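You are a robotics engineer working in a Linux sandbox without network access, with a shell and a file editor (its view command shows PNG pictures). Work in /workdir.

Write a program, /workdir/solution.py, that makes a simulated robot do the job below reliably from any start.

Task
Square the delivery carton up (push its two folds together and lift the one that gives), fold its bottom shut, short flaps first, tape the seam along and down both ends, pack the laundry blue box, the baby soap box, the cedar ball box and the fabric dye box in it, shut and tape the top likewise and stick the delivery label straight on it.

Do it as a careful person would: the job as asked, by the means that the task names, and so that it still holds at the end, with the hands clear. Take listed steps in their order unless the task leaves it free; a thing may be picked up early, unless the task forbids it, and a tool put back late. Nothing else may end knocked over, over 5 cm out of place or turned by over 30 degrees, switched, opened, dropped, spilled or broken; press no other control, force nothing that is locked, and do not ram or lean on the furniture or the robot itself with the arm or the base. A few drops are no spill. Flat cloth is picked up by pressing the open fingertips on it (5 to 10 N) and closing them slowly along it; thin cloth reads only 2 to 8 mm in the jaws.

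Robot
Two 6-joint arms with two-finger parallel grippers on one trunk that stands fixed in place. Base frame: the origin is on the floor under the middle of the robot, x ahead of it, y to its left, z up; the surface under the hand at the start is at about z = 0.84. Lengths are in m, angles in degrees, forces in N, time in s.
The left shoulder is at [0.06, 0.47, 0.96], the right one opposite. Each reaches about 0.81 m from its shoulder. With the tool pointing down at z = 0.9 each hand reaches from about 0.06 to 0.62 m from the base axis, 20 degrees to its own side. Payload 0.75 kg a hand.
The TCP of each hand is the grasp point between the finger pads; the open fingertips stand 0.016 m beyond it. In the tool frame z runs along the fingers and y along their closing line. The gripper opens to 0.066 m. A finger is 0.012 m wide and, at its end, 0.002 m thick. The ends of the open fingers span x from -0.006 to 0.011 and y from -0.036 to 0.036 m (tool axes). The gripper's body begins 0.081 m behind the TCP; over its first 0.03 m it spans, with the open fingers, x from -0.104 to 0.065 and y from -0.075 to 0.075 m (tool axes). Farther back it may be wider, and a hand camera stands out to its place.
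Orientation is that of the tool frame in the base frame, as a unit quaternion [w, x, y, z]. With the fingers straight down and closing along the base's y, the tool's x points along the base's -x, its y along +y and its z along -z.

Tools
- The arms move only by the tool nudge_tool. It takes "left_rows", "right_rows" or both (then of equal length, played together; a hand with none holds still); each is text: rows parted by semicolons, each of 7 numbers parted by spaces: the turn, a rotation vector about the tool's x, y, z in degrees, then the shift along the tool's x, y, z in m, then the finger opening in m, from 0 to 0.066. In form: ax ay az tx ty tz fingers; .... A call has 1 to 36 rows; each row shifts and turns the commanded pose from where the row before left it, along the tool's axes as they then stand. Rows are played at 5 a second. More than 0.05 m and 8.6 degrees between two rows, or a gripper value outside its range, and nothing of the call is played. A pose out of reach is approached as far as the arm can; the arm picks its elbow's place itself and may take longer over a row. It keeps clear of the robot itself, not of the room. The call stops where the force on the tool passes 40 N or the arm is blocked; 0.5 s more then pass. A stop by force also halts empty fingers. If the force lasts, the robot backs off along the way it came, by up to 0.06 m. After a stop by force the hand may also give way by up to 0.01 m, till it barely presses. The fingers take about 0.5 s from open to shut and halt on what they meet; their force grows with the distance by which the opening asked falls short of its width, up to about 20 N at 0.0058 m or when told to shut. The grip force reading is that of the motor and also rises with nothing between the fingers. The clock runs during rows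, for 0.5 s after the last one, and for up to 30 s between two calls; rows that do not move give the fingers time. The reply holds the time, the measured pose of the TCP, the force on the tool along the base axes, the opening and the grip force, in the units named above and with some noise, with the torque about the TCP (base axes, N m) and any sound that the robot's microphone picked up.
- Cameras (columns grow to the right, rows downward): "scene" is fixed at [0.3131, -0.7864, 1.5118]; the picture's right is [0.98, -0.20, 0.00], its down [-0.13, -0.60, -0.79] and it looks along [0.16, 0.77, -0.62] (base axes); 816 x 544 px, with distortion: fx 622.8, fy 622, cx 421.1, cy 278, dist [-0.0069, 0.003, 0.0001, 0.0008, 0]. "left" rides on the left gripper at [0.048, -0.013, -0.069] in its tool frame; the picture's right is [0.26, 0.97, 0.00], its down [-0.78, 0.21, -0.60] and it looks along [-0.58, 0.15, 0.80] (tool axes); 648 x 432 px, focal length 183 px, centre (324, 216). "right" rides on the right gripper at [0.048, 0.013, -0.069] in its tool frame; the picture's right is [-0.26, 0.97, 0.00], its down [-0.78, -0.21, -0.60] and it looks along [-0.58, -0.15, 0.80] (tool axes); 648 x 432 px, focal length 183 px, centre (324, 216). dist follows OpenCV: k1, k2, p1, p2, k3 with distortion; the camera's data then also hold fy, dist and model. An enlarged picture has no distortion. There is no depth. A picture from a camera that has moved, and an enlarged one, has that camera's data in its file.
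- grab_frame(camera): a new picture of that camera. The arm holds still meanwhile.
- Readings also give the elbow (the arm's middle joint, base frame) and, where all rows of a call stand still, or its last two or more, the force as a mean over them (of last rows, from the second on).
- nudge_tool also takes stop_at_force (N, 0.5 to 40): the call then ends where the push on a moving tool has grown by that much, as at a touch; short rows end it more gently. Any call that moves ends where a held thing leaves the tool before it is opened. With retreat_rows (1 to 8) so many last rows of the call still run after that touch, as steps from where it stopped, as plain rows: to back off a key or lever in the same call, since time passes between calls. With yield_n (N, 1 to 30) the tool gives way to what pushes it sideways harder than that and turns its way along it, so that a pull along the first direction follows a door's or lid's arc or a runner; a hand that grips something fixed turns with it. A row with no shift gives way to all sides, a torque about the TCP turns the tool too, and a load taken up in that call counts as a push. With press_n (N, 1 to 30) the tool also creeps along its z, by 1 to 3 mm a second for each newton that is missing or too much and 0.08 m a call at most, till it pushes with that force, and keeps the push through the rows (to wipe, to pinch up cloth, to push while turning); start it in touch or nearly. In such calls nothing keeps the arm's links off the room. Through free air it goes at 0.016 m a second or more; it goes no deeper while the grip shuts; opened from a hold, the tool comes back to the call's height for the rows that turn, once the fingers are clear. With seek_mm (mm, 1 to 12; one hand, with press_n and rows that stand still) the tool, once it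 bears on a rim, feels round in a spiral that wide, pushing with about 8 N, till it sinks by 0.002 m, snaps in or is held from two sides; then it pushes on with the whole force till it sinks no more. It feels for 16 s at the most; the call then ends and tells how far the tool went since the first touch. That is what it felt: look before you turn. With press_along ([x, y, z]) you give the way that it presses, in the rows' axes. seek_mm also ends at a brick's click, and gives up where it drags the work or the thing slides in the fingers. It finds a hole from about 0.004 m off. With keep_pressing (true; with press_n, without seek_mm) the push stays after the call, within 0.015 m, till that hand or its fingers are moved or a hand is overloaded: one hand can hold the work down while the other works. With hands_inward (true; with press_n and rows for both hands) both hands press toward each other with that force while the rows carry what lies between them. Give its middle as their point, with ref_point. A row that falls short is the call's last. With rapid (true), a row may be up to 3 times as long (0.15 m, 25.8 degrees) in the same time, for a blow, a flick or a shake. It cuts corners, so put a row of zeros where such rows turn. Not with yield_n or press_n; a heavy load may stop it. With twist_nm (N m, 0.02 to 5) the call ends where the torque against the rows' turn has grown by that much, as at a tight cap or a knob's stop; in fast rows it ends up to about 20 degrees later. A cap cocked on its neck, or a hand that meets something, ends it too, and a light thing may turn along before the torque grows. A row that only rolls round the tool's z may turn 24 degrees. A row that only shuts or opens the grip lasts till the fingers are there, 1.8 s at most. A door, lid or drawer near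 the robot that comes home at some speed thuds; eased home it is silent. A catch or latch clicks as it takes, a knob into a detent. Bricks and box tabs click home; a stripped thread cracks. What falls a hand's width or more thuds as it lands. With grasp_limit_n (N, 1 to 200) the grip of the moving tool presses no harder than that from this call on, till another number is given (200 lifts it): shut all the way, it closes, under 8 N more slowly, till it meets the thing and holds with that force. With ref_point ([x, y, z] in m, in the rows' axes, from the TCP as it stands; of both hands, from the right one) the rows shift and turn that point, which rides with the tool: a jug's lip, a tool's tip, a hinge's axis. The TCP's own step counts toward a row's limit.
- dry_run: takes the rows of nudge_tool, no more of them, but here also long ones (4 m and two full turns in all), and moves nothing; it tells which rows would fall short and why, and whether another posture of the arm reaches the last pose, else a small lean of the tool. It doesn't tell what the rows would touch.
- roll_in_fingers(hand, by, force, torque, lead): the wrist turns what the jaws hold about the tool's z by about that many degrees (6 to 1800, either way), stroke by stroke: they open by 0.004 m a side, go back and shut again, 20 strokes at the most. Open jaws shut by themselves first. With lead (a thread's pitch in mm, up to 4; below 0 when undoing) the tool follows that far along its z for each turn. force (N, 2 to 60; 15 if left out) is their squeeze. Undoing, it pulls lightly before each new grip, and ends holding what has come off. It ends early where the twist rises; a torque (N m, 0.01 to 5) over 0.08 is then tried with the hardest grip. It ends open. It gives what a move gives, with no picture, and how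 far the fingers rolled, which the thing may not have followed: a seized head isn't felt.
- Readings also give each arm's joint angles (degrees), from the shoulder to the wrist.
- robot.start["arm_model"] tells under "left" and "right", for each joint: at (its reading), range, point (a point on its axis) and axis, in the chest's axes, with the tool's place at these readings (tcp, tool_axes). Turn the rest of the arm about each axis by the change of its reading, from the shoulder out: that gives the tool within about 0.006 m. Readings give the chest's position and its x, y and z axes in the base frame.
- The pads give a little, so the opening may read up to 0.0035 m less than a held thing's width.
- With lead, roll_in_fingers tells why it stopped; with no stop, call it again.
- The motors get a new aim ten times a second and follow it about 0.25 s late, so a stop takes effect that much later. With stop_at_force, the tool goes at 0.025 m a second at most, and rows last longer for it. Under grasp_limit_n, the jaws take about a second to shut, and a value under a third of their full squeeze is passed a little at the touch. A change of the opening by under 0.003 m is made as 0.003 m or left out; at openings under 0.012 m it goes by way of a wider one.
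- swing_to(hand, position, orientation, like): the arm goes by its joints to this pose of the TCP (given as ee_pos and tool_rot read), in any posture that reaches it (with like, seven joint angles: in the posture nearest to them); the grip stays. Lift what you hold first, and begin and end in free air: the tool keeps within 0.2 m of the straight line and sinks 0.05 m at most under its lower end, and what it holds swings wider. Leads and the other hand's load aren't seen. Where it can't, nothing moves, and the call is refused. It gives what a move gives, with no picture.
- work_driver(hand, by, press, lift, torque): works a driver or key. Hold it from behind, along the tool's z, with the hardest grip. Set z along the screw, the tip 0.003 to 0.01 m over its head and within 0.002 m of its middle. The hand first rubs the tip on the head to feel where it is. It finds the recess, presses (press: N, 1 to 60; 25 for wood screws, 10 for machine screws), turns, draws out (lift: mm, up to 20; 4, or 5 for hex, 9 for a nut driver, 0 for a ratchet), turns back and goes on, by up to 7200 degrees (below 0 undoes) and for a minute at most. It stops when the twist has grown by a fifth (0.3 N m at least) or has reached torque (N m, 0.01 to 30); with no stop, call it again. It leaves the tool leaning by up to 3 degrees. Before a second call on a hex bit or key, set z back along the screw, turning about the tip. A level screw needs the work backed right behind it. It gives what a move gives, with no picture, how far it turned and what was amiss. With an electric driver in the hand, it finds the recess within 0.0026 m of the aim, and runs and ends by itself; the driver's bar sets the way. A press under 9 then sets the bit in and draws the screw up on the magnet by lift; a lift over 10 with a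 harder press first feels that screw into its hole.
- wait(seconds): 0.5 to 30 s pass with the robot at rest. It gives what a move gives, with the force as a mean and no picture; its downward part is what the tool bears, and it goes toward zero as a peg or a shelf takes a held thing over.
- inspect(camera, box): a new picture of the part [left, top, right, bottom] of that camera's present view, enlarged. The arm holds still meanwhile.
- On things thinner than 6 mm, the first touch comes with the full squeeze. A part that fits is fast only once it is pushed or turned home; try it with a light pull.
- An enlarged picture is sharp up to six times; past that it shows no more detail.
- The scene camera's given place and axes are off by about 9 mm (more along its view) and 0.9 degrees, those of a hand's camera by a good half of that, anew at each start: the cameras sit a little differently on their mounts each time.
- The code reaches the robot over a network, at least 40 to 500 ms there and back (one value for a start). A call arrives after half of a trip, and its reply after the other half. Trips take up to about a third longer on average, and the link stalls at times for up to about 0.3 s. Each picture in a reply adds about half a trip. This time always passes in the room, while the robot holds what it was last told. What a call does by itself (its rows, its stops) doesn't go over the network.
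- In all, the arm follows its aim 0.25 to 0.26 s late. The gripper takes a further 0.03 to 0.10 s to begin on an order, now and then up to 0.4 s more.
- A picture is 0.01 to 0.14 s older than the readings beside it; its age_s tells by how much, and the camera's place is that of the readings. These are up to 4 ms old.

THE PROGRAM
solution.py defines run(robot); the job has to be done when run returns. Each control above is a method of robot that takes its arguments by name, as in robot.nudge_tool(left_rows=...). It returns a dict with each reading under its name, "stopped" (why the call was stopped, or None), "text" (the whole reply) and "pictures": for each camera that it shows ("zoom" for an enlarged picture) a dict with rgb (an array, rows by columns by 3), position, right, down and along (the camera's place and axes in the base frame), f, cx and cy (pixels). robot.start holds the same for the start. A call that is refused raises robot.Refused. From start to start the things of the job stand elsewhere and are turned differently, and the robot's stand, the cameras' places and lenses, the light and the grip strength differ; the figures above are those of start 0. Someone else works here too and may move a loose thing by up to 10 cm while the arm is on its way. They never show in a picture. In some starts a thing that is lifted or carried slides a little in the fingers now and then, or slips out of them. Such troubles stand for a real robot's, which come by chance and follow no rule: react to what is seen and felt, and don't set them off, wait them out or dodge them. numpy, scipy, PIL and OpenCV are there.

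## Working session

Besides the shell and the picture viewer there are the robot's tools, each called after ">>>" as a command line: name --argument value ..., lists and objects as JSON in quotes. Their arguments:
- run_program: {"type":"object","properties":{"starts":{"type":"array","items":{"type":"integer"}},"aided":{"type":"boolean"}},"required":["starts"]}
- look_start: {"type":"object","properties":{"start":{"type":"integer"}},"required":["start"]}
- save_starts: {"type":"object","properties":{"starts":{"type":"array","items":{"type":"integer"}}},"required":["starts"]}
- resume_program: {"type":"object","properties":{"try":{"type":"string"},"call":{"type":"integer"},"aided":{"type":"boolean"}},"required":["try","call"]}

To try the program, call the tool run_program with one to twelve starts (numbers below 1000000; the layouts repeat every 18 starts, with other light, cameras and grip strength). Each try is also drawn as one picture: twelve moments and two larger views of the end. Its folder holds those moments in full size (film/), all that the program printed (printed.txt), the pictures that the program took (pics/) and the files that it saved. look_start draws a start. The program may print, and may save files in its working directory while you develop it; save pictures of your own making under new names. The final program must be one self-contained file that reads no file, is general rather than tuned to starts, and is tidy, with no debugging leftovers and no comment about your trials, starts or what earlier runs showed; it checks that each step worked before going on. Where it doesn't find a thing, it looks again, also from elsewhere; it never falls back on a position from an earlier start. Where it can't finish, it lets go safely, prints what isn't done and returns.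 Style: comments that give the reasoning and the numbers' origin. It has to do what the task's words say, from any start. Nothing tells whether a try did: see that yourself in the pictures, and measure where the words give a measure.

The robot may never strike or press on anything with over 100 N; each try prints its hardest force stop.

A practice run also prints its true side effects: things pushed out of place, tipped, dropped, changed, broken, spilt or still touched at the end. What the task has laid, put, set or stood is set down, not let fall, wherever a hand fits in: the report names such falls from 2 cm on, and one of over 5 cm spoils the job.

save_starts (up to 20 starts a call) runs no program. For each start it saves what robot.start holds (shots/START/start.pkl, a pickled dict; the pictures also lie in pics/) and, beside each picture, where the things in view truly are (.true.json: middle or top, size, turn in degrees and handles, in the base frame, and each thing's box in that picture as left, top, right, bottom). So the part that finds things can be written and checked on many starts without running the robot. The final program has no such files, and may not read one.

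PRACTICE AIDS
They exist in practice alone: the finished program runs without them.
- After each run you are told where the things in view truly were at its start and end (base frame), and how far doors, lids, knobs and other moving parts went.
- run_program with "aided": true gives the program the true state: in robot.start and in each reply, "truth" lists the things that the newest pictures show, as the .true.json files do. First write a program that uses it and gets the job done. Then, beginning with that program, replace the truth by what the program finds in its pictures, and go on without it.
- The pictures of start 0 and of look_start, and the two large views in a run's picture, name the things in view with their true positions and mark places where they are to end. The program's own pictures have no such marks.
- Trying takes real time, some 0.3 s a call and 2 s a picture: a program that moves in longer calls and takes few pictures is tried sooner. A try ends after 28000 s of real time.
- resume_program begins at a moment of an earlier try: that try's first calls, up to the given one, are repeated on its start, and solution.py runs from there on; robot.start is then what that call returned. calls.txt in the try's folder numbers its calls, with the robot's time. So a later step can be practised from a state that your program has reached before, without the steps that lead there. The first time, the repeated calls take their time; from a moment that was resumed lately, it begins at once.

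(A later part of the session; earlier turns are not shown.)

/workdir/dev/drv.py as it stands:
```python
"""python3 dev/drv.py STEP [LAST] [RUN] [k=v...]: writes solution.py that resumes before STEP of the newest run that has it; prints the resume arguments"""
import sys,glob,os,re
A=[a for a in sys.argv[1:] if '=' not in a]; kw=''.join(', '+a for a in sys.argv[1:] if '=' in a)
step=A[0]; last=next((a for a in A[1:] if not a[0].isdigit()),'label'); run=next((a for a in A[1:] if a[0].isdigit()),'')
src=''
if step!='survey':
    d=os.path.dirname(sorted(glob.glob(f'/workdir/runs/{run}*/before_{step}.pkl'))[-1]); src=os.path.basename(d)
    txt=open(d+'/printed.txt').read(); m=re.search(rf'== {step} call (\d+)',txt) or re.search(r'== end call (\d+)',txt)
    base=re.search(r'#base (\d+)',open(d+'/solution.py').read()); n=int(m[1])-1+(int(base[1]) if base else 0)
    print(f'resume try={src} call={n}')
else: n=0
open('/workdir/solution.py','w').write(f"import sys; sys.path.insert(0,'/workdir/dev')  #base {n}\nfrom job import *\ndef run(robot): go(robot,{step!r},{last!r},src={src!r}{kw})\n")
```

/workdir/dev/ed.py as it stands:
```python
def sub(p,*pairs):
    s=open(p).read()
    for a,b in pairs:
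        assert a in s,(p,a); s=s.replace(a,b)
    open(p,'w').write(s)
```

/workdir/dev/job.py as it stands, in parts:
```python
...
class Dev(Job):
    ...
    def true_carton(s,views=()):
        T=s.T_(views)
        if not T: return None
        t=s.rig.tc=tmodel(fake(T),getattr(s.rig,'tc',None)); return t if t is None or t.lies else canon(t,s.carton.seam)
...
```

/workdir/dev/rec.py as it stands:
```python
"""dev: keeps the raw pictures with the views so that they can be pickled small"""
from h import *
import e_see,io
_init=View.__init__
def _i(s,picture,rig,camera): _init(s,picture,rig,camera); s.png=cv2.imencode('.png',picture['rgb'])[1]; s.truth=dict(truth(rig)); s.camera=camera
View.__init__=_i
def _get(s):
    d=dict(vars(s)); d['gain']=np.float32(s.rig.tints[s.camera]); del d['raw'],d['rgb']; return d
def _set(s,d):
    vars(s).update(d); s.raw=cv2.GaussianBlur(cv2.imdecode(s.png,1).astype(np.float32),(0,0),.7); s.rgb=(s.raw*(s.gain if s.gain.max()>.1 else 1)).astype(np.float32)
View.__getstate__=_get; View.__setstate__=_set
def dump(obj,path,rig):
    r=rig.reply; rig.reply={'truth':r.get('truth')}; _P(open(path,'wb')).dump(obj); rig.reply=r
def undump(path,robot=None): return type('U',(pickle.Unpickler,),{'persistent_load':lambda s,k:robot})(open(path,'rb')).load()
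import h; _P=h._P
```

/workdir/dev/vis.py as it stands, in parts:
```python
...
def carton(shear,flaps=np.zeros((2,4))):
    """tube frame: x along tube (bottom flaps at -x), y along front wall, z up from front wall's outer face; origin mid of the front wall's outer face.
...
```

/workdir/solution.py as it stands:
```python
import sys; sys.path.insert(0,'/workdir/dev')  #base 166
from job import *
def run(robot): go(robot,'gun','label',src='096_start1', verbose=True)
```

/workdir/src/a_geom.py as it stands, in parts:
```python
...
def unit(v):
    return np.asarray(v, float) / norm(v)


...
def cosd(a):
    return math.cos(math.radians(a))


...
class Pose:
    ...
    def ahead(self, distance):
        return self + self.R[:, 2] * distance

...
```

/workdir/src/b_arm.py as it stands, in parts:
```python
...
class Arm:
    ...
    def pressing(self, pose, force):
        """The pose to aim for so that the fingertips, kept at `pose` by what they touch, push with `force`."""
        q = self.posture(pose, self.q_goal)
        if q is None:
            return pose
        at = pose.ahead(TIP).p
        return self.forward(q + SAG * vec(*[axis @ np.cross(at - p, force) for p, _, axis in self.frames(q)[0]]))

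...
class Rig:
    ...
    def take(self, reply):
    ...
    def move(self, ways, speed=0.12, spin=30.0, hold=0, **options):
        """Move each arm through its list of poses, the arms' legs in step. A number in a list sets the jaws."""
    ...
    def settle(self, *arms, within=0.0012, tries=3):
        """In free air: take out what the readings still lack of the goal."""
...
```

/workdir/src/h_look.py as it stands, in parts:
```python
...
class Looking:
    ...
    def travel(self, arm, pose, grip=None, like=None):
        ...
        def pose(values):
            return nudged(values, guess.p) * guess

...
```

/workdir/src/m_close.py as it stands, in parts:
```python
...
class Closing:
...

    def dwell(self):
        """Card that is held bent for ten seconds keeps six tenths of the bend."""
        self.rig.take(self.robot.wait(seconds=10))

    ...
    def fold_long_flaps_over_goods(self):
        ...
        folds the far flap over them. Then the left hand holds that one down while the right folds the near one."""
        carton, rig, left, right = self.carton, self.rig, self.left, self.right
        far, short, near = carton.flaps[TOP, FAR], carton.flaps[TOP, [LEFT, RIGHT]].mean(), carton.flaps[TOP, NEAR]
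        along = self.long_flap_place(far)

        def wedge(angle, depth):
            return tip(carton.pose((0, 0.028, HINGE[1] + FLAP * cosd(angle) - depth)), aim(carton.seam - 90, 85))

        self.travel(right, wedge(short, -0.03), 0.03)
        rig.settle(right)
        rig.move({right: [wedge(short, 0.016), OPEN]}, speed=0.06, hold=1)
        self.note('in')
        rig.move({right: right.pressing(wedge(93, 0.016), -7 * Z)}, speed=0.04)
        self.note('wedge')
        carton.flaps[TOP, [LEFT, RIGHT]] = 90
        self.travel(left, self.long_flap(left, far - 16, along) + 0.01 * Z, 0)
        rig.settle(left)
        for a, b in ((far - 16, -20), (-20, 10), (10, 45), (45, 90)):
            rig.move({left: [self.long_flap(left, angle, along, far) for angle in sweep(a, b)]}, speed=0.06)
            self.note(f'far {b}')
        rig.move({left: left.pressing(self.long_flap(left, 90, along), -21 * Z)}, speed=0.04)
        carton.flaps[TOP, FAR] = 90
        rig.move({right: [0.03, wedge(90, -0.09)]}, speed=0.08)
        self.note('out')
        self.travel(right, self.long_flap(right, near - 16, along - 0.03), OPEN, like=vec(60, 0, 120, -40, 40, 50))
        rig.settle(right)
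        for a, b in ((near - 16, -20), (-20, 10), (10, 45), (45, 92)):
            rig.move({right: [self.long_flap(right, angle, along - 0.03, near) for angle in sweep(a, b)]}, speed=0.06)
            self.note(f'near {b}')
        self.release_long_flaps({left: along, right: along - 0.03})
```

```bash
cd /workdir; cat > dev/p.sh <<'EOF'
#!/bin/bash
# prints the newest run's log up to the last 30 lines (which the tool shows itself)
d=$(ls -d /workdir/runs/*/ | tail -1); head -n -${1:-30} $d/printed.txt | sed 's/  */ /g; s/\[ /[/g' | cut -c1-140
EOF
chmod +x dev/p.sh; dev/p.sh
```

```text
== gun call 1 t=0
[3] see gun 0.62 err [2.6 0.3 -0.1] yaw 1.5
[11] see gun 0.79 err [1.2 0.9 -0.1] yaw 1.0
[13] see gun 0.64 err [0.6 1. -0.2] yaw 1.1
 gun up n=17 dC [0 0 0] ds -0 sh 92 [53 90 53 89] l[-2 3 1] op66 r[-1 -1 -3] op11
[23] see gun held 0.65 roller err [-1 0 0] piv -0.3 true 0.4 [-72 17 -54]
== tape call 23 t=22
[31] see gun held 0.54 roller err [-2 -3 -5] piv -0.2 true 0.0 [-70 19 -51]
 -124 -51 dC [0 0 0] ro [-138 -2 -56] miss [0 -1 6] st [0 -1 4] piv0
 -124 -51 dC [0 0 0] ro [-137 -2 -51] miss [-1 -1 2] st [-1 -1 6] piv0
 -114 -51 dC [0 0 0] ro [-127 -3 -41] miss [-1 1 -3] st [-2 0 4] piv-0 rip
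 -114 -51 dC [0 0 0] ro [-127 -4 -41] miss [0 1 -4] st [-2 0 1] piv0
 -114 -51 dC [0 0 0] ro [-127 -3 -43] miss [0 1 -3] st [-2 1 -1] piv0
 -114 -30 dC [0 0 0] ro [-128 -1 -29] miss [0 0 2] st [-2 1 1] piv-0 rip
 -114 -9 dC [0 0 0] ro [-125 -2 0] miss [1 0 -2] st [-1 1 -1] piv-0 rip
 -108 5 dC [0 0 0] ro [-105 0 16] miss [-2 -2 4] st [-2 -1 3] piv0
 -108 5 dC [0 0 0] ro [-107 -1 18] miss [-1 0 2] st [-2 -1 5] piv-0
 -106 0 dC [0 0 0] ro [-102 -4 13] miss [0 3 -6] st [-2 1 1] piv-0 rip
 -106 0 dC [0 1 0] ro [-104 -1 13] miss [1 0 -2] st [-2 0 -1] piv0
 -70 0 dC [0 0 0] ro [-71 -1 13] miss [1 -1 -1] st [-1 -1 -1] piv0 rip
 -30 0 dC [0 0 0] ro [-34 -2 12] miss [5 2 -1] st [2 1 -2] piv-0 rip
 15 0 dC [3 -1 0] ro [10 0 12] miss [2 1 0] st [3 1 -2] piv-0 rip
 60 0 dC [3 -1 0] ro [58 -1 13] miss [0 1 0] st [3 2 -2] piv0 rip, rip
 100 0 dC [3 -1 0] ro [101 1 13] miss [-2 0 0] st [2 2 -2] piv-0 rip
 114 5 dC [3 -1 0] ro [117 3 13] miss [-3 -2 6] st [-2 -1 5] piv-0
 118 3 dC [3 -1 0] ro [125 -1 12] miss [1 1 1] st [-2 -1 5] piv1
 120 -8 dC [3 -1 0] ro [129 2 -8] miss [1 0 2] st [-1 -1 7] piv0
 114 -12 dC [-1 -6 0] ro [125 0 -4] miss [-1 -1 -4] st [-2 -1 4] piv0 rip
 114 -12 dC [-1 -6 0] ro [125 -1 -5] miss [0 0 -2] st [-2 -1 3] piv0
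 114 -30 dC [-2 -6 0] ro [126 -1 -24] miss [-1 -1 -2] st [-3 -2 1] piv1 rip
 114 -51 dC [-2 -6 0] ro [126 0 -47] miss [0 0 -1] st [-3 -2 0] piv0 rip
 122 -51 dC [-2 -6 0] ro [134 -1 -55] miss [3 1 7] st [0 -2 5] piv-0
[62] see gun held 0.67 roller err [-2 1 1] piv -0.1 true -0.1 [-70 17 -54]
 0 -52 dC [-2 -6 0] ro [160 68 78] miss [0 0 0] st [0 -2 5] piv1 snap
== lay call 64 t=74
refused right [-5. -21. 106. 73. -31. -24.] [-47. -27. 116. -0. 91. -47.] it found no way there; nothing moved
refused right [-5. -21. 106. 73. -31. -24.] [-30. -24. 112. 29. 42. -38.] it found no way there; nothing moved
refused right [-5. -21. 106. 73. -31. -24.] [-20. -23. 110. 47. 13. -32.] it found no way there; nothing moved
[87] see carton 0.89 [381 -151 966] s 124 sh 92 [89 90 85 90] err [0. 0.2 -0.3] 0.3 0.2 [-1 0 -5 0]
== turn call 87 t=101
 squeezed n=98 dC [0 0 1] ds -0 sh 92 [90 90 90 90] l[-2 -2 -2] op32 r[6 -8 2] op32
 lifted n=99 dC [0 1 45] ds -1 sh 92 [90 90 90 90] l[-2 0 -1] op32 r[4 -8 1] op32
 rolled n=100 dC [27 19 30] ds -1 sh 92 [90 90 90 90] l[-2 0 0] op32 r[4 -7 4] op32
 rolled n=101 dC [27 20 -6] ds -0 sh 88 [1 0 0 1] l[-3 0 1] op32 r[4 -7 5] op32
 rolled n=102 dC [2 2 -25] ds -1 sh 88 [1 0 0 2] l[-2 1 1] op32 r[4 -7 5] op32
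 down n=104 dC [-36 27 -72] ds 10 sh 88 [1 2 0 2] l[-6 -1 -3] op32 r[6 -6 3] op32
 off n=106 dC [1 2 0] ds 0 sh 88 [1 2 0 2] l[0 1 -1] op32 r[0 0 3] op32
[116] see carton 0.80 [348 -125 892] s 135 sh 90 [3 4 -1 3] err [1.7 -1.3 -0.2] 0.5 1.7 [2 2 -1 1]
== spread call 116 t=135
 hook 50 n=122 dC [-2 1 0] ds -0 sh 88 [1 2 0 2] l[-1 0 0] op66 r[0 0 -1] op66
 spread -58 n=123 dC [-2 1 0] ds -1 sh 88 [-65 2 -59 2] l[-6 -8 7] op66 r[3 2 8] op66
[130] see carton 0.83 [348 -124 892] s 134 sh 89 [-38 3 -36 2] err [1.6 -1.1 -0.5] 0.2 1.3 [2 2 -1 1]
== pack call 130 t=153
pick laundry blue box [np.float64(0.013371647260794716), 50, 0, 0] [-18. 15. 101. -45. 61. -83.] 0.4108221063367756
[132] see laundry 0.73 err [0. -0.9 0.1] yaw -0.9
[144] see laundry held 0.79 err [-1.4 -0.5 -1. ] yaw 0.2 tilt 11
[149] see laundry held 0.78 err [-0.4 -1.2 -0. ] yaw 0.8 tilt 11
 low n=156 dC [-2 1 1] ds -0 sh 88 [-40 1 -35 1] l[0 1 -1] op66 r[1 -1 0] op41
[159] see laundry 0.63 err [-0.1 1.6 -0.6] yaw 0.3
pick baby soap box [np.float64(0.005269038980575623), 45, 0, 0] [-30. 22. 93. 129. -53. 90.] 0.4443897939308997
[162] see baby 1.00 err [-0.8 -0.6 -0.2] yaw -0.6
[173] see baby held 0.75 err [-2.2 -2.2 -0.8] yaw 0.5 tilt 12
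[178] see baby held 0.74 err [-0.7 -1.9 -1.3] yaw 0.1 tilt 12
 low n=183 dC [-2 1 1] ds -0 sh 88 [-40 1 -35 1] l[0 2 0] op66 r[0 0 -1] op45
[186] see baby 1.00 err [0.3 -0.8 -0.6] yaw -0.2
pick cedar ball box [np.float64(0.015273853418032196), 50, 0, 0] [-22. 1. 120. -48. 54. -83.] 0.32950526846388084
[189] see cedar 0.98 err [-0.2 -1.4 -0.2] yaw -0.4
[198] see cedar held 0.77 err [-0.9 -0.2 -2.5] yaw 0.6 tilt 12
[206] see cedar held 0.61 err [-1. -1.5 -0.8] yaw 0.4 tilt 12
 low n=211 dC [-2 1 0] ds -0 sh 88 [-40 1 -35 -1] l[-2 2 1] op66 r[-1 1 0] op39
[214] see cedar 0.51 err [-12.9 10.9 -0.6] yaw 0.0
```

View /workdir/runs/097_start1/film.png

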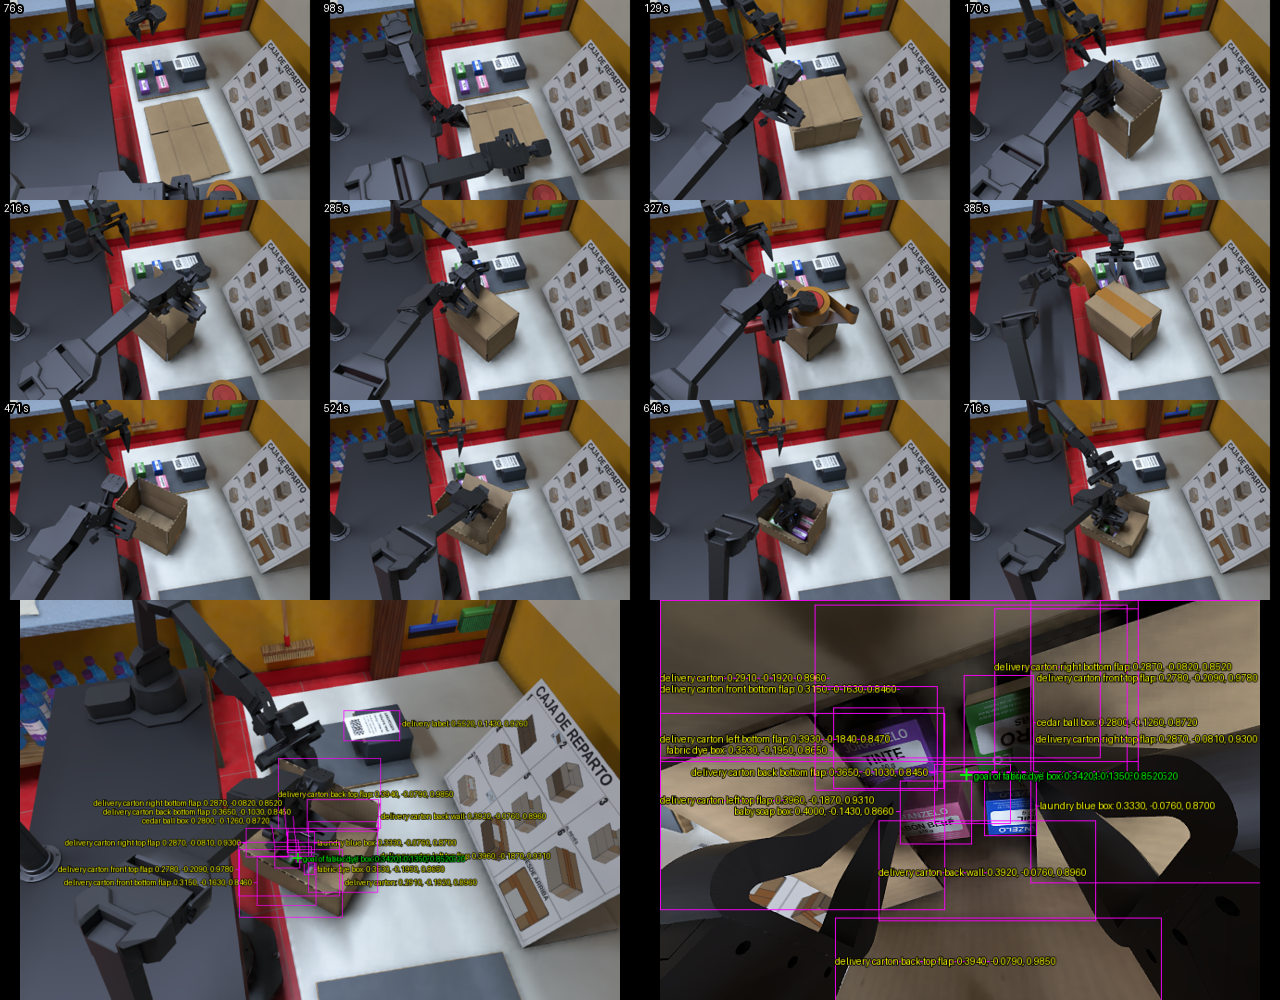

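```bash
cd /workdir; cat > /tmp/e.py <<'EOF'
import sys; sys.path.insert(0,'/workdir/dev')
from ed import *
sub('src/m_close.py',("""        def wedge(angle, depth):
            return tip(carton.pose((0, 0.028, HINGE[1] + FLAP * cosd(angle) - depth)), aim(carton.seam - 90, 85))
""","""        def wedge(height):
            return tip(carton.pose((0, 0.028, HINGE[1] + height)), aim(carton.seam - 90, 84))
"""),("wedge(short, -0.03), 0.03)","wedge(FLAP * cosd(short) + 0.03), 0.03)"),("[wedge(short, 0.016), OPEN]","[wedge(0.017), OPEN]"),
("""        rig.move({right: right.pressing(wedge(93, 0.016), -7 * Z)}, speed=0.04)
""","""        # The flaps' edges slide along the tapering fingers; they are level when the tips are 5 mm under their creases.
        self.press_to(right, wedge(-0.005), -5 * Z)
"""),("wedge(90, -0.09)","wedge(0.09)"),
("    def dwell(self):",'''    def press_to(self, arm, pose, force):
        """Bring the hand to a pose against a spring, which takes about that force there."""
        way, goal = unit(force), arm.pressing(pose, force)
        for _ in range(4):
            self.rig.move({arm: goal}, speed=0.04)
            lack = (pose.p - arm.pose.p) @ way
            if abs(lack) < 0.0015:
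                break
            goal = goal + way * np.clip(lack, -0.004, 0.004)

    def dwell(self):'''))
EOF
python3 /tmp/e.py; python3 dev/drv.py top verbose=True
```

```text
resume try=097_start1 call=426
```

>>> resume_program --try "097_start1" --call 426 --aided true

```text
start 1: the program ran to its end; ended at 722 s after 15 calls; force stops 1, the hardest at 40 N; side effects: pc carton left top is still touched; pc carton back top is still touched; pc carton right top is still touched; picture: runs/098_start1/film.png
truly, at the start (base frame, m): laundry blue box middle [0.427, 0.199, 0.869], turned -90.0 degrees; delivery carton inside top [0.4, -0.115, 0.918], turned -90.0 degrees; baby soap box middle [0.427, 0.089, 0.868], turned -90.0 degrees; cedar ball box middle [0.342, 0.2, 0.87], turned -90.0 degrees; fabric dye box middle [0.342, 0.09, 0.867], turned -90.0 degrees; delivery label middle [0.552, 0.143, 0.926], turned -90.0 degrees; delivery carton left bottom flap middle [0.36, -0.08, 0.848], turned to 0.0 degrees (shut 90.0, open 0.0); delivery carton front bottom flap middle [0.356, -0.115, 0.842], turned to 0.0 degrees (shut 90.0, open 0.0); delivery carton left wall middle [0.445, -0.08, 0.848], turned to 2.0 degrees (shut 90.0, open 0.0); delivery carton back bottom flap middle [0.356, -0.265, 0.851], turned to 0.0 degrees (shut 90.0, open 0.0); goods board middle [0.472, 0.144, 0.845], turned -90.0 degrees; delivery carton right bottom flap middle [0.36, -0.3, 0.844], turned to -0.0 degrees (shut 90.0, open 0.0); delivery carton back wall middle [0.445, -0.265, 0.851], turned to 178.0 degrees (shut 90.0, open 0.0); delivery carton left top flap middle [0.53, -0.08, 0.848], turned to 0.0 degrees (shut 90.0, open 0.0); delivery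 carton front top flap middle [0.534, -0.115, 0.842], turned to 0.0 degrees (shut 90.0, open 0.0); label feeder middle [0.578, 0.143, 0.888], turned -90.0 degrees
truly, at the end (base frame, m): delivery carton middle [0.285, -0.178, 0.892], turned 135.0 degrees; laundry blue box middle [0.333, -0.07, 0.865], turned -52.0 degrees; delivery carton inside top [0.339, -0.125, 0.848], turned 135.0 degrees; baby soap box middle [0.401, -0.136, 0.864], turned 133.0 degrees; cedar ball box middle [0.278, -0.114, 0.866], turned -45.0 degrees; fabric dye box middle [0.348, -0.183, 0.863], turned 134.0 degrees; delivery label middle [0.552, 0.143, 0.926], turned -90.0 degrees; delivery carton back top flap middle [0.389, -0.075, 0.981], turned to 9.7 degrees (shut 90.0, open 0.0); delivery carton front top flap middle [0.269, -0.194, 0.975], turned to -34.1 degrees (shut 90.0, open 0.0); delivery carton right top flap middle [0.287, -0.071, 0.948], turned to 75.9 degrees (shut 90.0, open 0.0); delivery carton left top flap middle [0.392, -0.178, 0.951], turned to 72.0 degrees (shut 90.0, open 0.0); delivery carton back wall middle [0.394, -0.07, 0.892], turned to 90.4 degrees (shut 90.0, open 0.0); delivery carton front bottom flap middle [0.312, -0.152, 0.842], turned to 90.0 degrees (shut 90.0, open 0.0); delivery carton right wall middle [0.261, -0.044, 0.892], turned to 89.6 degrees (shut 90.0, open 0.0); delivery carton left wall middle [0.418, -0.204, 0.892], turned to 89.5 degrees (shut 90.0, open 0.0); delivery carton back bottom flap middle [0.366, -0.097, 0.842], turned to 90.0 degrees (shut 90.0, open 0.0)
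truly, parts that move: delivery carton left bottom flap turns from 90 (shut) to 0 (open) degrees: 0 at the start, 0 to 90.2 on the way, 89.7 at the end; delivery carton front bottom flap turns from 90 (shut) to 0 (open) degrees: 0 at the start, 0 to 90.3 on the way, 90 at the end; delivery carton left wall turns from 90 (shut) to 0 (open) degrees: 2 at the start, 2 to 89.5 on the way, 89.5 at the end; delivery carton back bottom flap turns from 90 (shut) to 0 (open) degrees: 0 at the start, 0 to 90.3 on the way, 90 at the end; delivery carton right bottom flap turns from 90 (shut) to 0 (open) degrees: -0 at the start, -0 to 90.2 on the way, 89.7 at the end; delivery carton back wall turns from 90 (shut) to 0 (open) degrees: 178 at the start, 90.4 to 178 on the way, 90.4 at the end; delivery carton left top flap turns from 90 (shut) to 0 (open) degrees: 0 at the start, 0 to 111.7 on the way, 72 at the end; delivery carton front top flap turns from 90 (shut) to 0 (open) degrees: 0 at the start, -60.9 to 0.4 on the way, -34.1 at the end
== top call 1 t=0
   in n=4 dC [-1  0  1] ds -0 sh 88 [-40  66 -34  69] l[0 1 8] op66 r[ 0  0 -1] op66
   wedge n=8 dC [-1  0  1] ds -0 sh 88 [-40  74 -34  77] l[0 1 8] op66 r[ 1  1 17] op60
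   far -20 n=13 dC [-1  0  1] ds -0 sh 88 [-18  72 -34  75] l[ 4  3 -1] op0 r[ 1  1 20] op61
   far 10 n=14 dC [-1  0  1] ds -0 sh 88 [  3  72 -34  75] l[15  8  2] op0 r[ 1  1 20] op61
   far 45 n=15 dC [ 0 -3  1] ds 0 sh 90 [ 10  72 -34  76] l[32 17 17] op0 r[ 1  0 19] op61
TROUBLE a move was stopped: stopped in row 9 (left hand): the force on the tool passed its limit at 40 N (the readings are from after the stop); the commanded pose is now the measured one call 16
Traceback (most recent call last):
  File "/workdir/dev/job.py", line 72, in go
    try: getattr(j,'step_'+name.rstrip('2'))()
         ~~~~~~~~~~~~~~~~~~~~~~~~~~~~~~~~~~~^^
  File "/workdir/src/z_job.py", line 80, in step_top
    self.fold_long_flaps_over_goods()
    ~~~~~~~~~~~~~~~~~~~~~~~~~~~~~~~^^
  File "/workdir/src/m_close.py", line 129, in fold_long_flaps_over_goods
    rig.move({left: [self.long_flap(left, angle, along, far) for angle in sweep(a, b)]}, speed=0.06)
    ~~~~~~~~^^^^^^^^^^^^^^^^^^^^^^^^^^^^^^^^^^^^^^^^^^^^^^^^^^^^^^^^^^^^^^^^^^^^^^^^^^^^^^^^^^^^^^^^
  File "/workdir/src/b_arm.py", line 283, in move
    raise Stopped(f'a move was stopped: {stop}')
a_geom.Stopped: a move was stopped: stopped in row 9 (left hand): the force on the tool passed its limit at 40 N (the readings are from after the stop); the commanded pose is now the measured one
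```

```bash
cd /workdir; dev/p.sh
```

```text
(no output)
```

```bash
cd /workdir; cat > solution.py <<'EOF'
import sys; sys.path.insert(0,'/workdir/dev')
from job import *
def run(robot):
    j=undump('/workdir/runs/097_start1/before_top.pkl',robot); j.rig.take(robot.start)
    rig,right,carton=j.rig,j.right,j.carton
    def wedge(h): return tip(carton.pose((0,.028,HINGE[1]+h)),aim(carton.seam-90,82))
    j.travel(right,wedge(.06),.03); rig.settle(right)
    for lim,h0 in ((10,.005),(200,.005),(6,.0)):
        rig.move({right:wedge(h0)},speed=.06); rig.settle(right)
        rig.move({right:OPEN},hold=4,grasp_limit_n=lim); o=[]
        for h in np.arange(h0,h0-.043,-.0047):
            rig.move({right:wedge(h)},speed=.04); t=j.true_carton()
            o.append('%.0f:%.1f op%.1f %d/%d c%.0f'%(h*1e3,(carton.pose.inv()(right.pose.ahead(TIP).p)[2]-HINGE[1])*1e3,right.opening*1e3,t.flaps[1,1],t.flaps[1,3],(t.pose.p-carton.pose.p)[2]*1e3))
        print(lim,' | '.join(o))
        rig.move({right:[.03,wedge(.04)]},speed=.06,grasp_limit_n=200)
EOF
```

```text
(no output)
```

>>> resume_program --try "097_start1" --call 426 --aided true

```text
start 1: the program ran to its end; ended at 753 s after 43 calls; force stops 0; side effects: none; picture: runs/099_start1/film.png
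truly, at the start (base frame, m): laundry blue box middle [0.427, 0.199, 0.869], turned -90.0 degrees; delivery carton inside top [0.4, -0.115, 0.918], turned -90.0 degrees; baby soap box middle [0.427, 0.089, 0.868], turned -90.0 degrees; cedar ball box middle [0.342, 0.2, 0.87], turned -90.0 degrees; fabric dye box middle [0.342, 0.09, 0.867], turned -90.0 degrees; delivery label middle [0.552, 0.143, 0.926], turned -90.0 degrees; delivery carton left bottom flap middle [0.36, -0.08, 0.848], turned to 0.0 degrees (shut 90.0, open 0.0); delivery carton front bottom flap middle [0.356, -0.115, 0.842], turned to 0.0 degrees (shut 90.0, open 0.0); delivery carton left wall middle [0.445, -0.08, 0.848], turned to 2.0 degrees (shut 90.0, open 0.0); delivery carton back bottom flap middle [0.356, -0.265, 0.851], turned to 0.0 degrees (shut 90.0, open 0.0); goods board middle [0.472, 0.144, 0.845], turned -90.0 degrees; delivery carton right bottom flap middle [0.36, -0.3, 0.844], turned to -0.0 degrees (shut 90.0, open 0.0); delivery carton back wall middle [0.445, -0.265, 0.851], turned to 178.0 degrees (shut 90.0, open 0.0); delivery carton left top flap middle [0.53, -0.08, 0.848], turned to 0.0 degrees (shut 90.0, open 0.0); delivery carton front top flap middle [0.534, -0.115, 0.842], turned to 0.0 degrees (shut 90.0, open 0.0); label feeder middle [0.578, 0.143, 0.888], turned -90.0 degrees
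truly, at the end (base frame, m): delivery carton middle [0.284, -0.187, 0.892], turned 135.0 degrees; laundry blue box middle [0.324, -0.053, 0.865], turned -53.0 degrees; delivery carton inside top [0.338, -0.133, 0.848], turned 135.0 degrees; baby soap box middle [0.388, -0.138, 0.864], turned 137.0 degrees; cedar ball box middle [0.265, -0.105, 0.866], turned -47.0 degrees; fabric dye box middle [0.334, -0.189, 0.863], turned 136.0 degrees; delivery label middle [0.552, 0.143, 0.926], turned -90.0 degrees; delivery carton front top flap middle [0.27, -0.203, 0.975], turned to -33.8 degrees (shut 90.0, open 0.0); delivery carton right top flap middle [0.283, -0.077, 0.952], turned to 70.8 degrees (shut 90.0, open 0.0); delivery carton left top flap middle [0.391, -0.186, 0.955], turned to 66.2 degrees (shut 90.0, open 0.0); delivery carton back top flap middle [0.406, -0.057, 0.973], turned to -38.9 degrees (shut 90.0, open 0.0); delivery carton back wall middle [0.389, -0.075, 0.892], turned to 92.0 degrees (shut 90.0, open 0.0); delivery carton right wall middle [0.257, -0.053, 0.892], turned to 88.0 degrees (shut 90.0, open 0.0); delivery carton front bottom flap middle [0.311, -0.16, 0.842], turned to 90.0 degrees (shut 90.0, open 0.0); delivery carton left wall middle [0.416, -0.209, 0.892], turned to 88.0 degrees (shut 90.0, open 0.0); delivery carton back bottom flap middle [0.362, -0.102, 0.842], turned to 90.0 degrees (shut 90.0, open 0.0)
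truly, parts that move: delivery carton left bottom flap turns from 90 (shut) to 0 (open) degrees: 0 at the start, 0 to 89.7 on the way, 89.7 at the end; delivery carton front bottom flap turns from 90 (shut) to 0 (open) degrees: 0 at the start, 0 to 90 on the way, 90 at the end; delivery carton left wall turns from 90 (shut) to 0 (open) degrees: 2 at the start, 2 to 88 on the way, 88 at the end; delivery carton back bottom flap turns from 90 (shut) to 0 (open) degrees: 0 at the start, 0 to 90 on the way, 90 at the end; delivery carton right bottom flap turns from 90 (shut) to 0 (open) degrees: -0 at the start, -0 to 89.7 on the way, 89.7 at the end; delivery carton back wall turns from 90 (shut) to 0 (open) degrees: 178 at the start, 91.9 to 178 on the way, 92 at the end; delivery carton left top flap turns from 90 (shut) to 0 (open) degrees: 0 at the start, 0 to 102.1 on the way, 66.2 at the end; delivery carton front top flap turns from 90 (shut) to 0 (open) degrees: 0 at the start, -34.2 to 0 on the way, -33.8 at the end
10 5:12.0 op62.9 60/60 c1 | 0:9.7 op60.8 62/62 c1 | -4:8.6 op59.1 63/63 c1 | -9:6.7 op57.8 64/64 c1 | -14:5.4 op56.4 66/66 c1 | -18:3.1 op54.3 68/68 c1 | -23:-0.3 op51.6 71/71 c1 | -28:-8.2 op46.7 77/77 c1 | -33:-35.0 op43.2 98/98 c2 | -37:-39.6 op63.7 102/119 c2
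200 5:12.1 op62.9 61/63 c1 | 0:10.8 op61.3 62/65 c1 | -4:8.2 op59.4 64/66 c1 | -9:6.9 op58.1 66/68 c1 | -14:4.2 op55.9 68/70 c1 | -18:1.2 op53.7 70/72 c1 | -23:-2.8 op51.0 74/76 c1 | -28:-25.4 op44.8 91/93 c1 | -33:-35.3 op63.5 99/118 c2 | -37:-38.3 op64.5 101/119 c1
6 0:10.9 op62.1 57/60 c1 | -5:8.6 op59.7 59/62 c1 | -9:6.6 op57.5 61/64 c1 | -14:4.9 op55.9 62/65 c1 | -19:2.2 op53.5 65/67 c1 | -24:1.1 op52.4 66/68 c1 | -28:-2.5 op49.1 69/71 c1 | -33:-20.7 op40.5 83/85 c1 | -38:-40.4 op63.7 100/123 c5 | -42:-42.8 op65.1 100/124 c1
```

```bash
cd /workdir; ls; wc -l src/*.py dev/*.py; cat src/m_close.py
```

```text
dev
pics
runs
shots
solution.py
src
start0
   172 src/a_geom.py
   332 src/b_arm.py
   108 src/c_things.py
    77 src/d_ways.py
   209 src/e_see.py
    87 src/f_calibrate.py
   229 src/h_look.py
   107 src/l_square.py
   140 src/m_close.py
   222 src/n_tape.py
    48 src/o_turn.py
   114 src/p_pack.py
    59 src/q_label.py
    90 src/z_job.py
    69 dev/aid.py
    20 dev/cal1.py
    33 dev/cal2.py
    26 dev/cal3.py
     8 dev/cal4.py
    16 dev/cal5.py
    24 dev/cal6.py
    16 dev/cal7.py
    12 dev/drv.py
    53 dev/dry.py
     5 dev/ed.py
    29 dev/exp_lip.py
    80 dev/fast.py
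   152 dev/h.py
    75 dev/job.py
    16 dev/kin.py
   145 dev/lib.py
    14 dev/mont.py
    15 dev/rec.py
    18 dev/rect.py
    27 dev/search1.py
    26 dev/search2.py
    21 dev/search3.py
     9 dev/show.py
    21 dev/sysid.py
    12 dev/t1.py
     7 dev/two.py
    95 dev/vis.py
  3038 total
from l_square import *
# ---------------------------------------------------------------- shutting an end


WRIST_LIMIT = 117  # the level right hand turns no farther left than this, beside the carton


def crease_force(bend):
    """A long crease takes about 7.5 N at 58 mm, once it is bent by 20 degrees; a short one two thirds of that."""
    return 7.5 * min(max(bend / 20, 0), 1)


class Closing:
    """Folds the flaps of the end that faces up."""

    def fold_short_flaps(self):
        # Both flaps are pushed at once, so the forces cancel; two fingertips on each keep the open tube square.
        carton, rig = self.carton, self.rig
        taped = carton.flaps[BOTTOM, NEAR] > 45
        grip = {self.left: OPEN, self.right: 0.012 if taped else OPEN}

        def at(arm, angle):
            wall = LEFT if arm is self.left else RIGHT
            R = (aim(carton.seam - 180, np.interp(angle, (0, 90), (28, 37))) if arm is self.left
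                 else aim(min(carton.seam, WRIST_LIMIT if taped else 180), np.interp(angle, (0, 90), (12, 42))))
            pose = carton.touch(wall, angle, 0, np.interp(angle, (30, 100), (0.058, 0.05)), R, grip[arm])
            return pose, -carton.flap(wall, angle).R[:, 2] * crease_force(angle) * 0.66

        for arm in (self.right, self.left):
            self.travel(arm, at(arm, -25)[0] + 0.02 * Z, grip[arm])
        rig.move({arm: [arm.pressing(*at(arm, angle)) for angle in sweep(-25, 104)] for arm in rig.arms}, speed=0.08)
        self.note('short')
        self.dwell()
        rig.move({arm: [at(arm, angle)[0] for angle in sweep(100, 35)] for arm in rig.arms}, speed=0.1)
        rig.move({arm: arm.goal.ahead(-0.03) + 0.03 * Z for arm in rig.arms})
        carton.flaps[TOP, [LEFT, RIGHT]] = 66
        self.see_carton()

    def press_to(self, arm, pose, force):
        """Bring the hand to a pose against a spring, which takes about that force there."""
        way, goal = unit(force), arm.pressing(pose, force)
        for _ in range(4):
            self.rig.move({arm: goal}, speed=0.04)
            lack = (pose.p - arm.pose.p) @ way
            if abs(lack) < 0.0015:
                break
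            goal = goal + way * np.clip(lack, -0.004, 0.004)

    def dwell(self):
        """Card that is held bent for ten seconds keeps six tenths of the bend."""
        self.rig.take(self.robot.wait(seconds=10))

    def crease_short_flap(self, wall):
        """Bend a short flap far into the empty carton, so that it stays shut by itself.

        The right fingers go down astride the wall and close: the forces stay within the hand."""
        carton, rig, right = self.carton, self.rig, self.right
        side = 1 if wall == LEFT else -1
        down = tip(carton.pose((side * (END - 0.006), -0.012, HINGE[1] - 0.023)), aim(carton.seam - 90, 80))
        self.travel(right, tip(down.ahead(TIP).p + 0.08 * Z, aim(carton.seam - 90, 72)), OPEN)
        rig.settle(right)
        rig.move({right: [down, 0.017]}, speed=0.06, hold=1)
        self.note('astride')
        self.dwell()
        rig.move({right: [OPEN, tip(down.ahead(TIP).p + 0.08 * Z, aim(carton.seam - 90, 72))]}, speed=0.08)
        carton.flaps[TOP, wall] = 89

    def long_flap(self, arm, angle, along, begin=None):
        """Where a hand is when it has pushed its long flap to that angle; with `begin`, leaning into the push."""
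        carton = self.carton
        if arm is self.left:
            # The fingers are turned toward the flap by more than they taper, so that their tip is what touches.
            wall, R = FAR, aim(carton.seam - 204, np.interp(angle, (20, 90), (18, 31)))
            pose = carton.touch(FAR, angle, -along, np.interp(angle, (50, 90), (0.06, 0.064)), R, 0)
        else:
            wall, R = NEAR, aim(carton.seam - 90, np.interp(angle, (-50, 0, 90), (22, 40, 55)))
            pose = carton.touch(NEAR, angle, along, np.interp(angle, (30, 90), (0.06, 0.05)), R, OPEN)
        if begin is None:
            return pose
        return arm.pressing(pose, -carton.flap(wall, angle).R[:, 2] * crease_force(angle - begin))

    def long_flap_place(self, begin):
        """How far left of the middle the long flaps are pushed: as little as the left arm's reach allows."""
        return next((along for along in (0.03, 0.045, 0.06, 0.072) if self.left.stretch(
            self.long_flap(self.left, min(begin - 15, 0), along)) < REACH), 0.085)

    def fold_long_flaps(self):
        carton, rig, left, right = self.carton, self.rig, self.left, self.right
        along = self.long_flap_place(0)
        for arm, grip in ((right, OPEN), (left, 0)):
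            self.travel(arm, self.long_flap(arm, -18, along) + 0.02 * Z, grip)
        rig.move({arm: self.long_flap(arm, -18, along) for arm in rig.arms})
        rig.settle(*rig.arms)
        for a, b in ((-18, 15), (15, 45), (45, 92)):
            rig.move({arm: [self.long_flap(arm, angle, along, 0) for angle in sweep(a, b)] for arm in rig.arms}, speed=0.06)
            self.note(f'long {b}')
        self.release_long_flaps({left: along, right: along})

    def release_long_flaps(self, along):
        carton, rig = self.carton, self.rig
        self.dwell()
        rig.move({arm: [self.long_flap(arm, angle, along[arm]) for angle in sweep(85, 30)] for arm in rig.arms}, speed=0.1)
        rig.move({arm: arm.goal.ahead(-0.04) + 0.02 * Z for arm in rig.arms})
        carton.flaps[TOP] = 54, 90, 54, 90
        self.see_carton()

    def fold_long_flaps_over_goods(self):
        """Over the goods the short flaps cannot be bent far enough to stay shut, and standing up they would jam the
        long ones. So the right jaws spread between their edges and hold them, and the carton, while the left hand
        folds the far flap over them. Then the left hand holds that one down while the right folds the near one."""
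        carton, rig, left, right = self.carton, self.rig, self.left, self.right
        far, short, near = carton.flaps[TOP, FAR], carton.flaps[TOP, [LEFT, RIGHT]].mean(), carton.flaps[TOP, NEAR]
        along = self.long_flap_place(far)

        def wedge(height):
            return tip(carton.pose((0, 0.028, HINGE[1] + height)), aim(carton.seam - 90, 84))

        self.travel(right, wedge(FLAP * cosd(short) + 0.03), 0.03)
        rig.settle(right)
        rig.move({right: [wedge(0.017), OPEN]}, speed=0.06, hold=1)
        self.note('in')
        # The flaps' edges slide along the tapering fingers; they are level when the tips are 5 mm under their creases.
        self.press_to(right, wedge(-0.005), -5 * Z)
        self.note('wedge')
        carton.flaps[TOP, [LEFT, RIGHT]] = 90
        self.travel(left, self.long_flap(left, far - 16, along) + 0.01 * Z, 0)
        rig.settle(left)
        for a, b in ((far - 16, -20), (-20, 10), (10, 45), (45, 90)):
            rig.move({left: [self.long_flap(left, angle, along, far) for angle in sweep(a, b)]}, speed=0.06)
            self.note(f'far {b}')
        rig.move({left: left.pressing(self.long_flap(left, 90, along), -21 * Z)}, speed=0.04)
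        carton.flaps[TOP, FAR] = 90
        rig.move({right: [0.03, wedge(0.09)]}, speed=0.08)
        self.note('out')
        self.travel(right, self.long_flap(right, near - 16, along - 0.03), OPEN, like=vec(60, 0, 120, -40, 40, 50))
        rig.settle(right)
        for a, b in ((near - 16, -20), (-20, 10), (10, 45), (45, 92)):
            rig.move({right: [self.long_flap(right, angle, along - 0.03, near) for angle in sweep(a, b)]}, speed=0.06)
            self.note(f'near {b}')
        self.release_long_flaps({left: along, right: along - 0.03})
```

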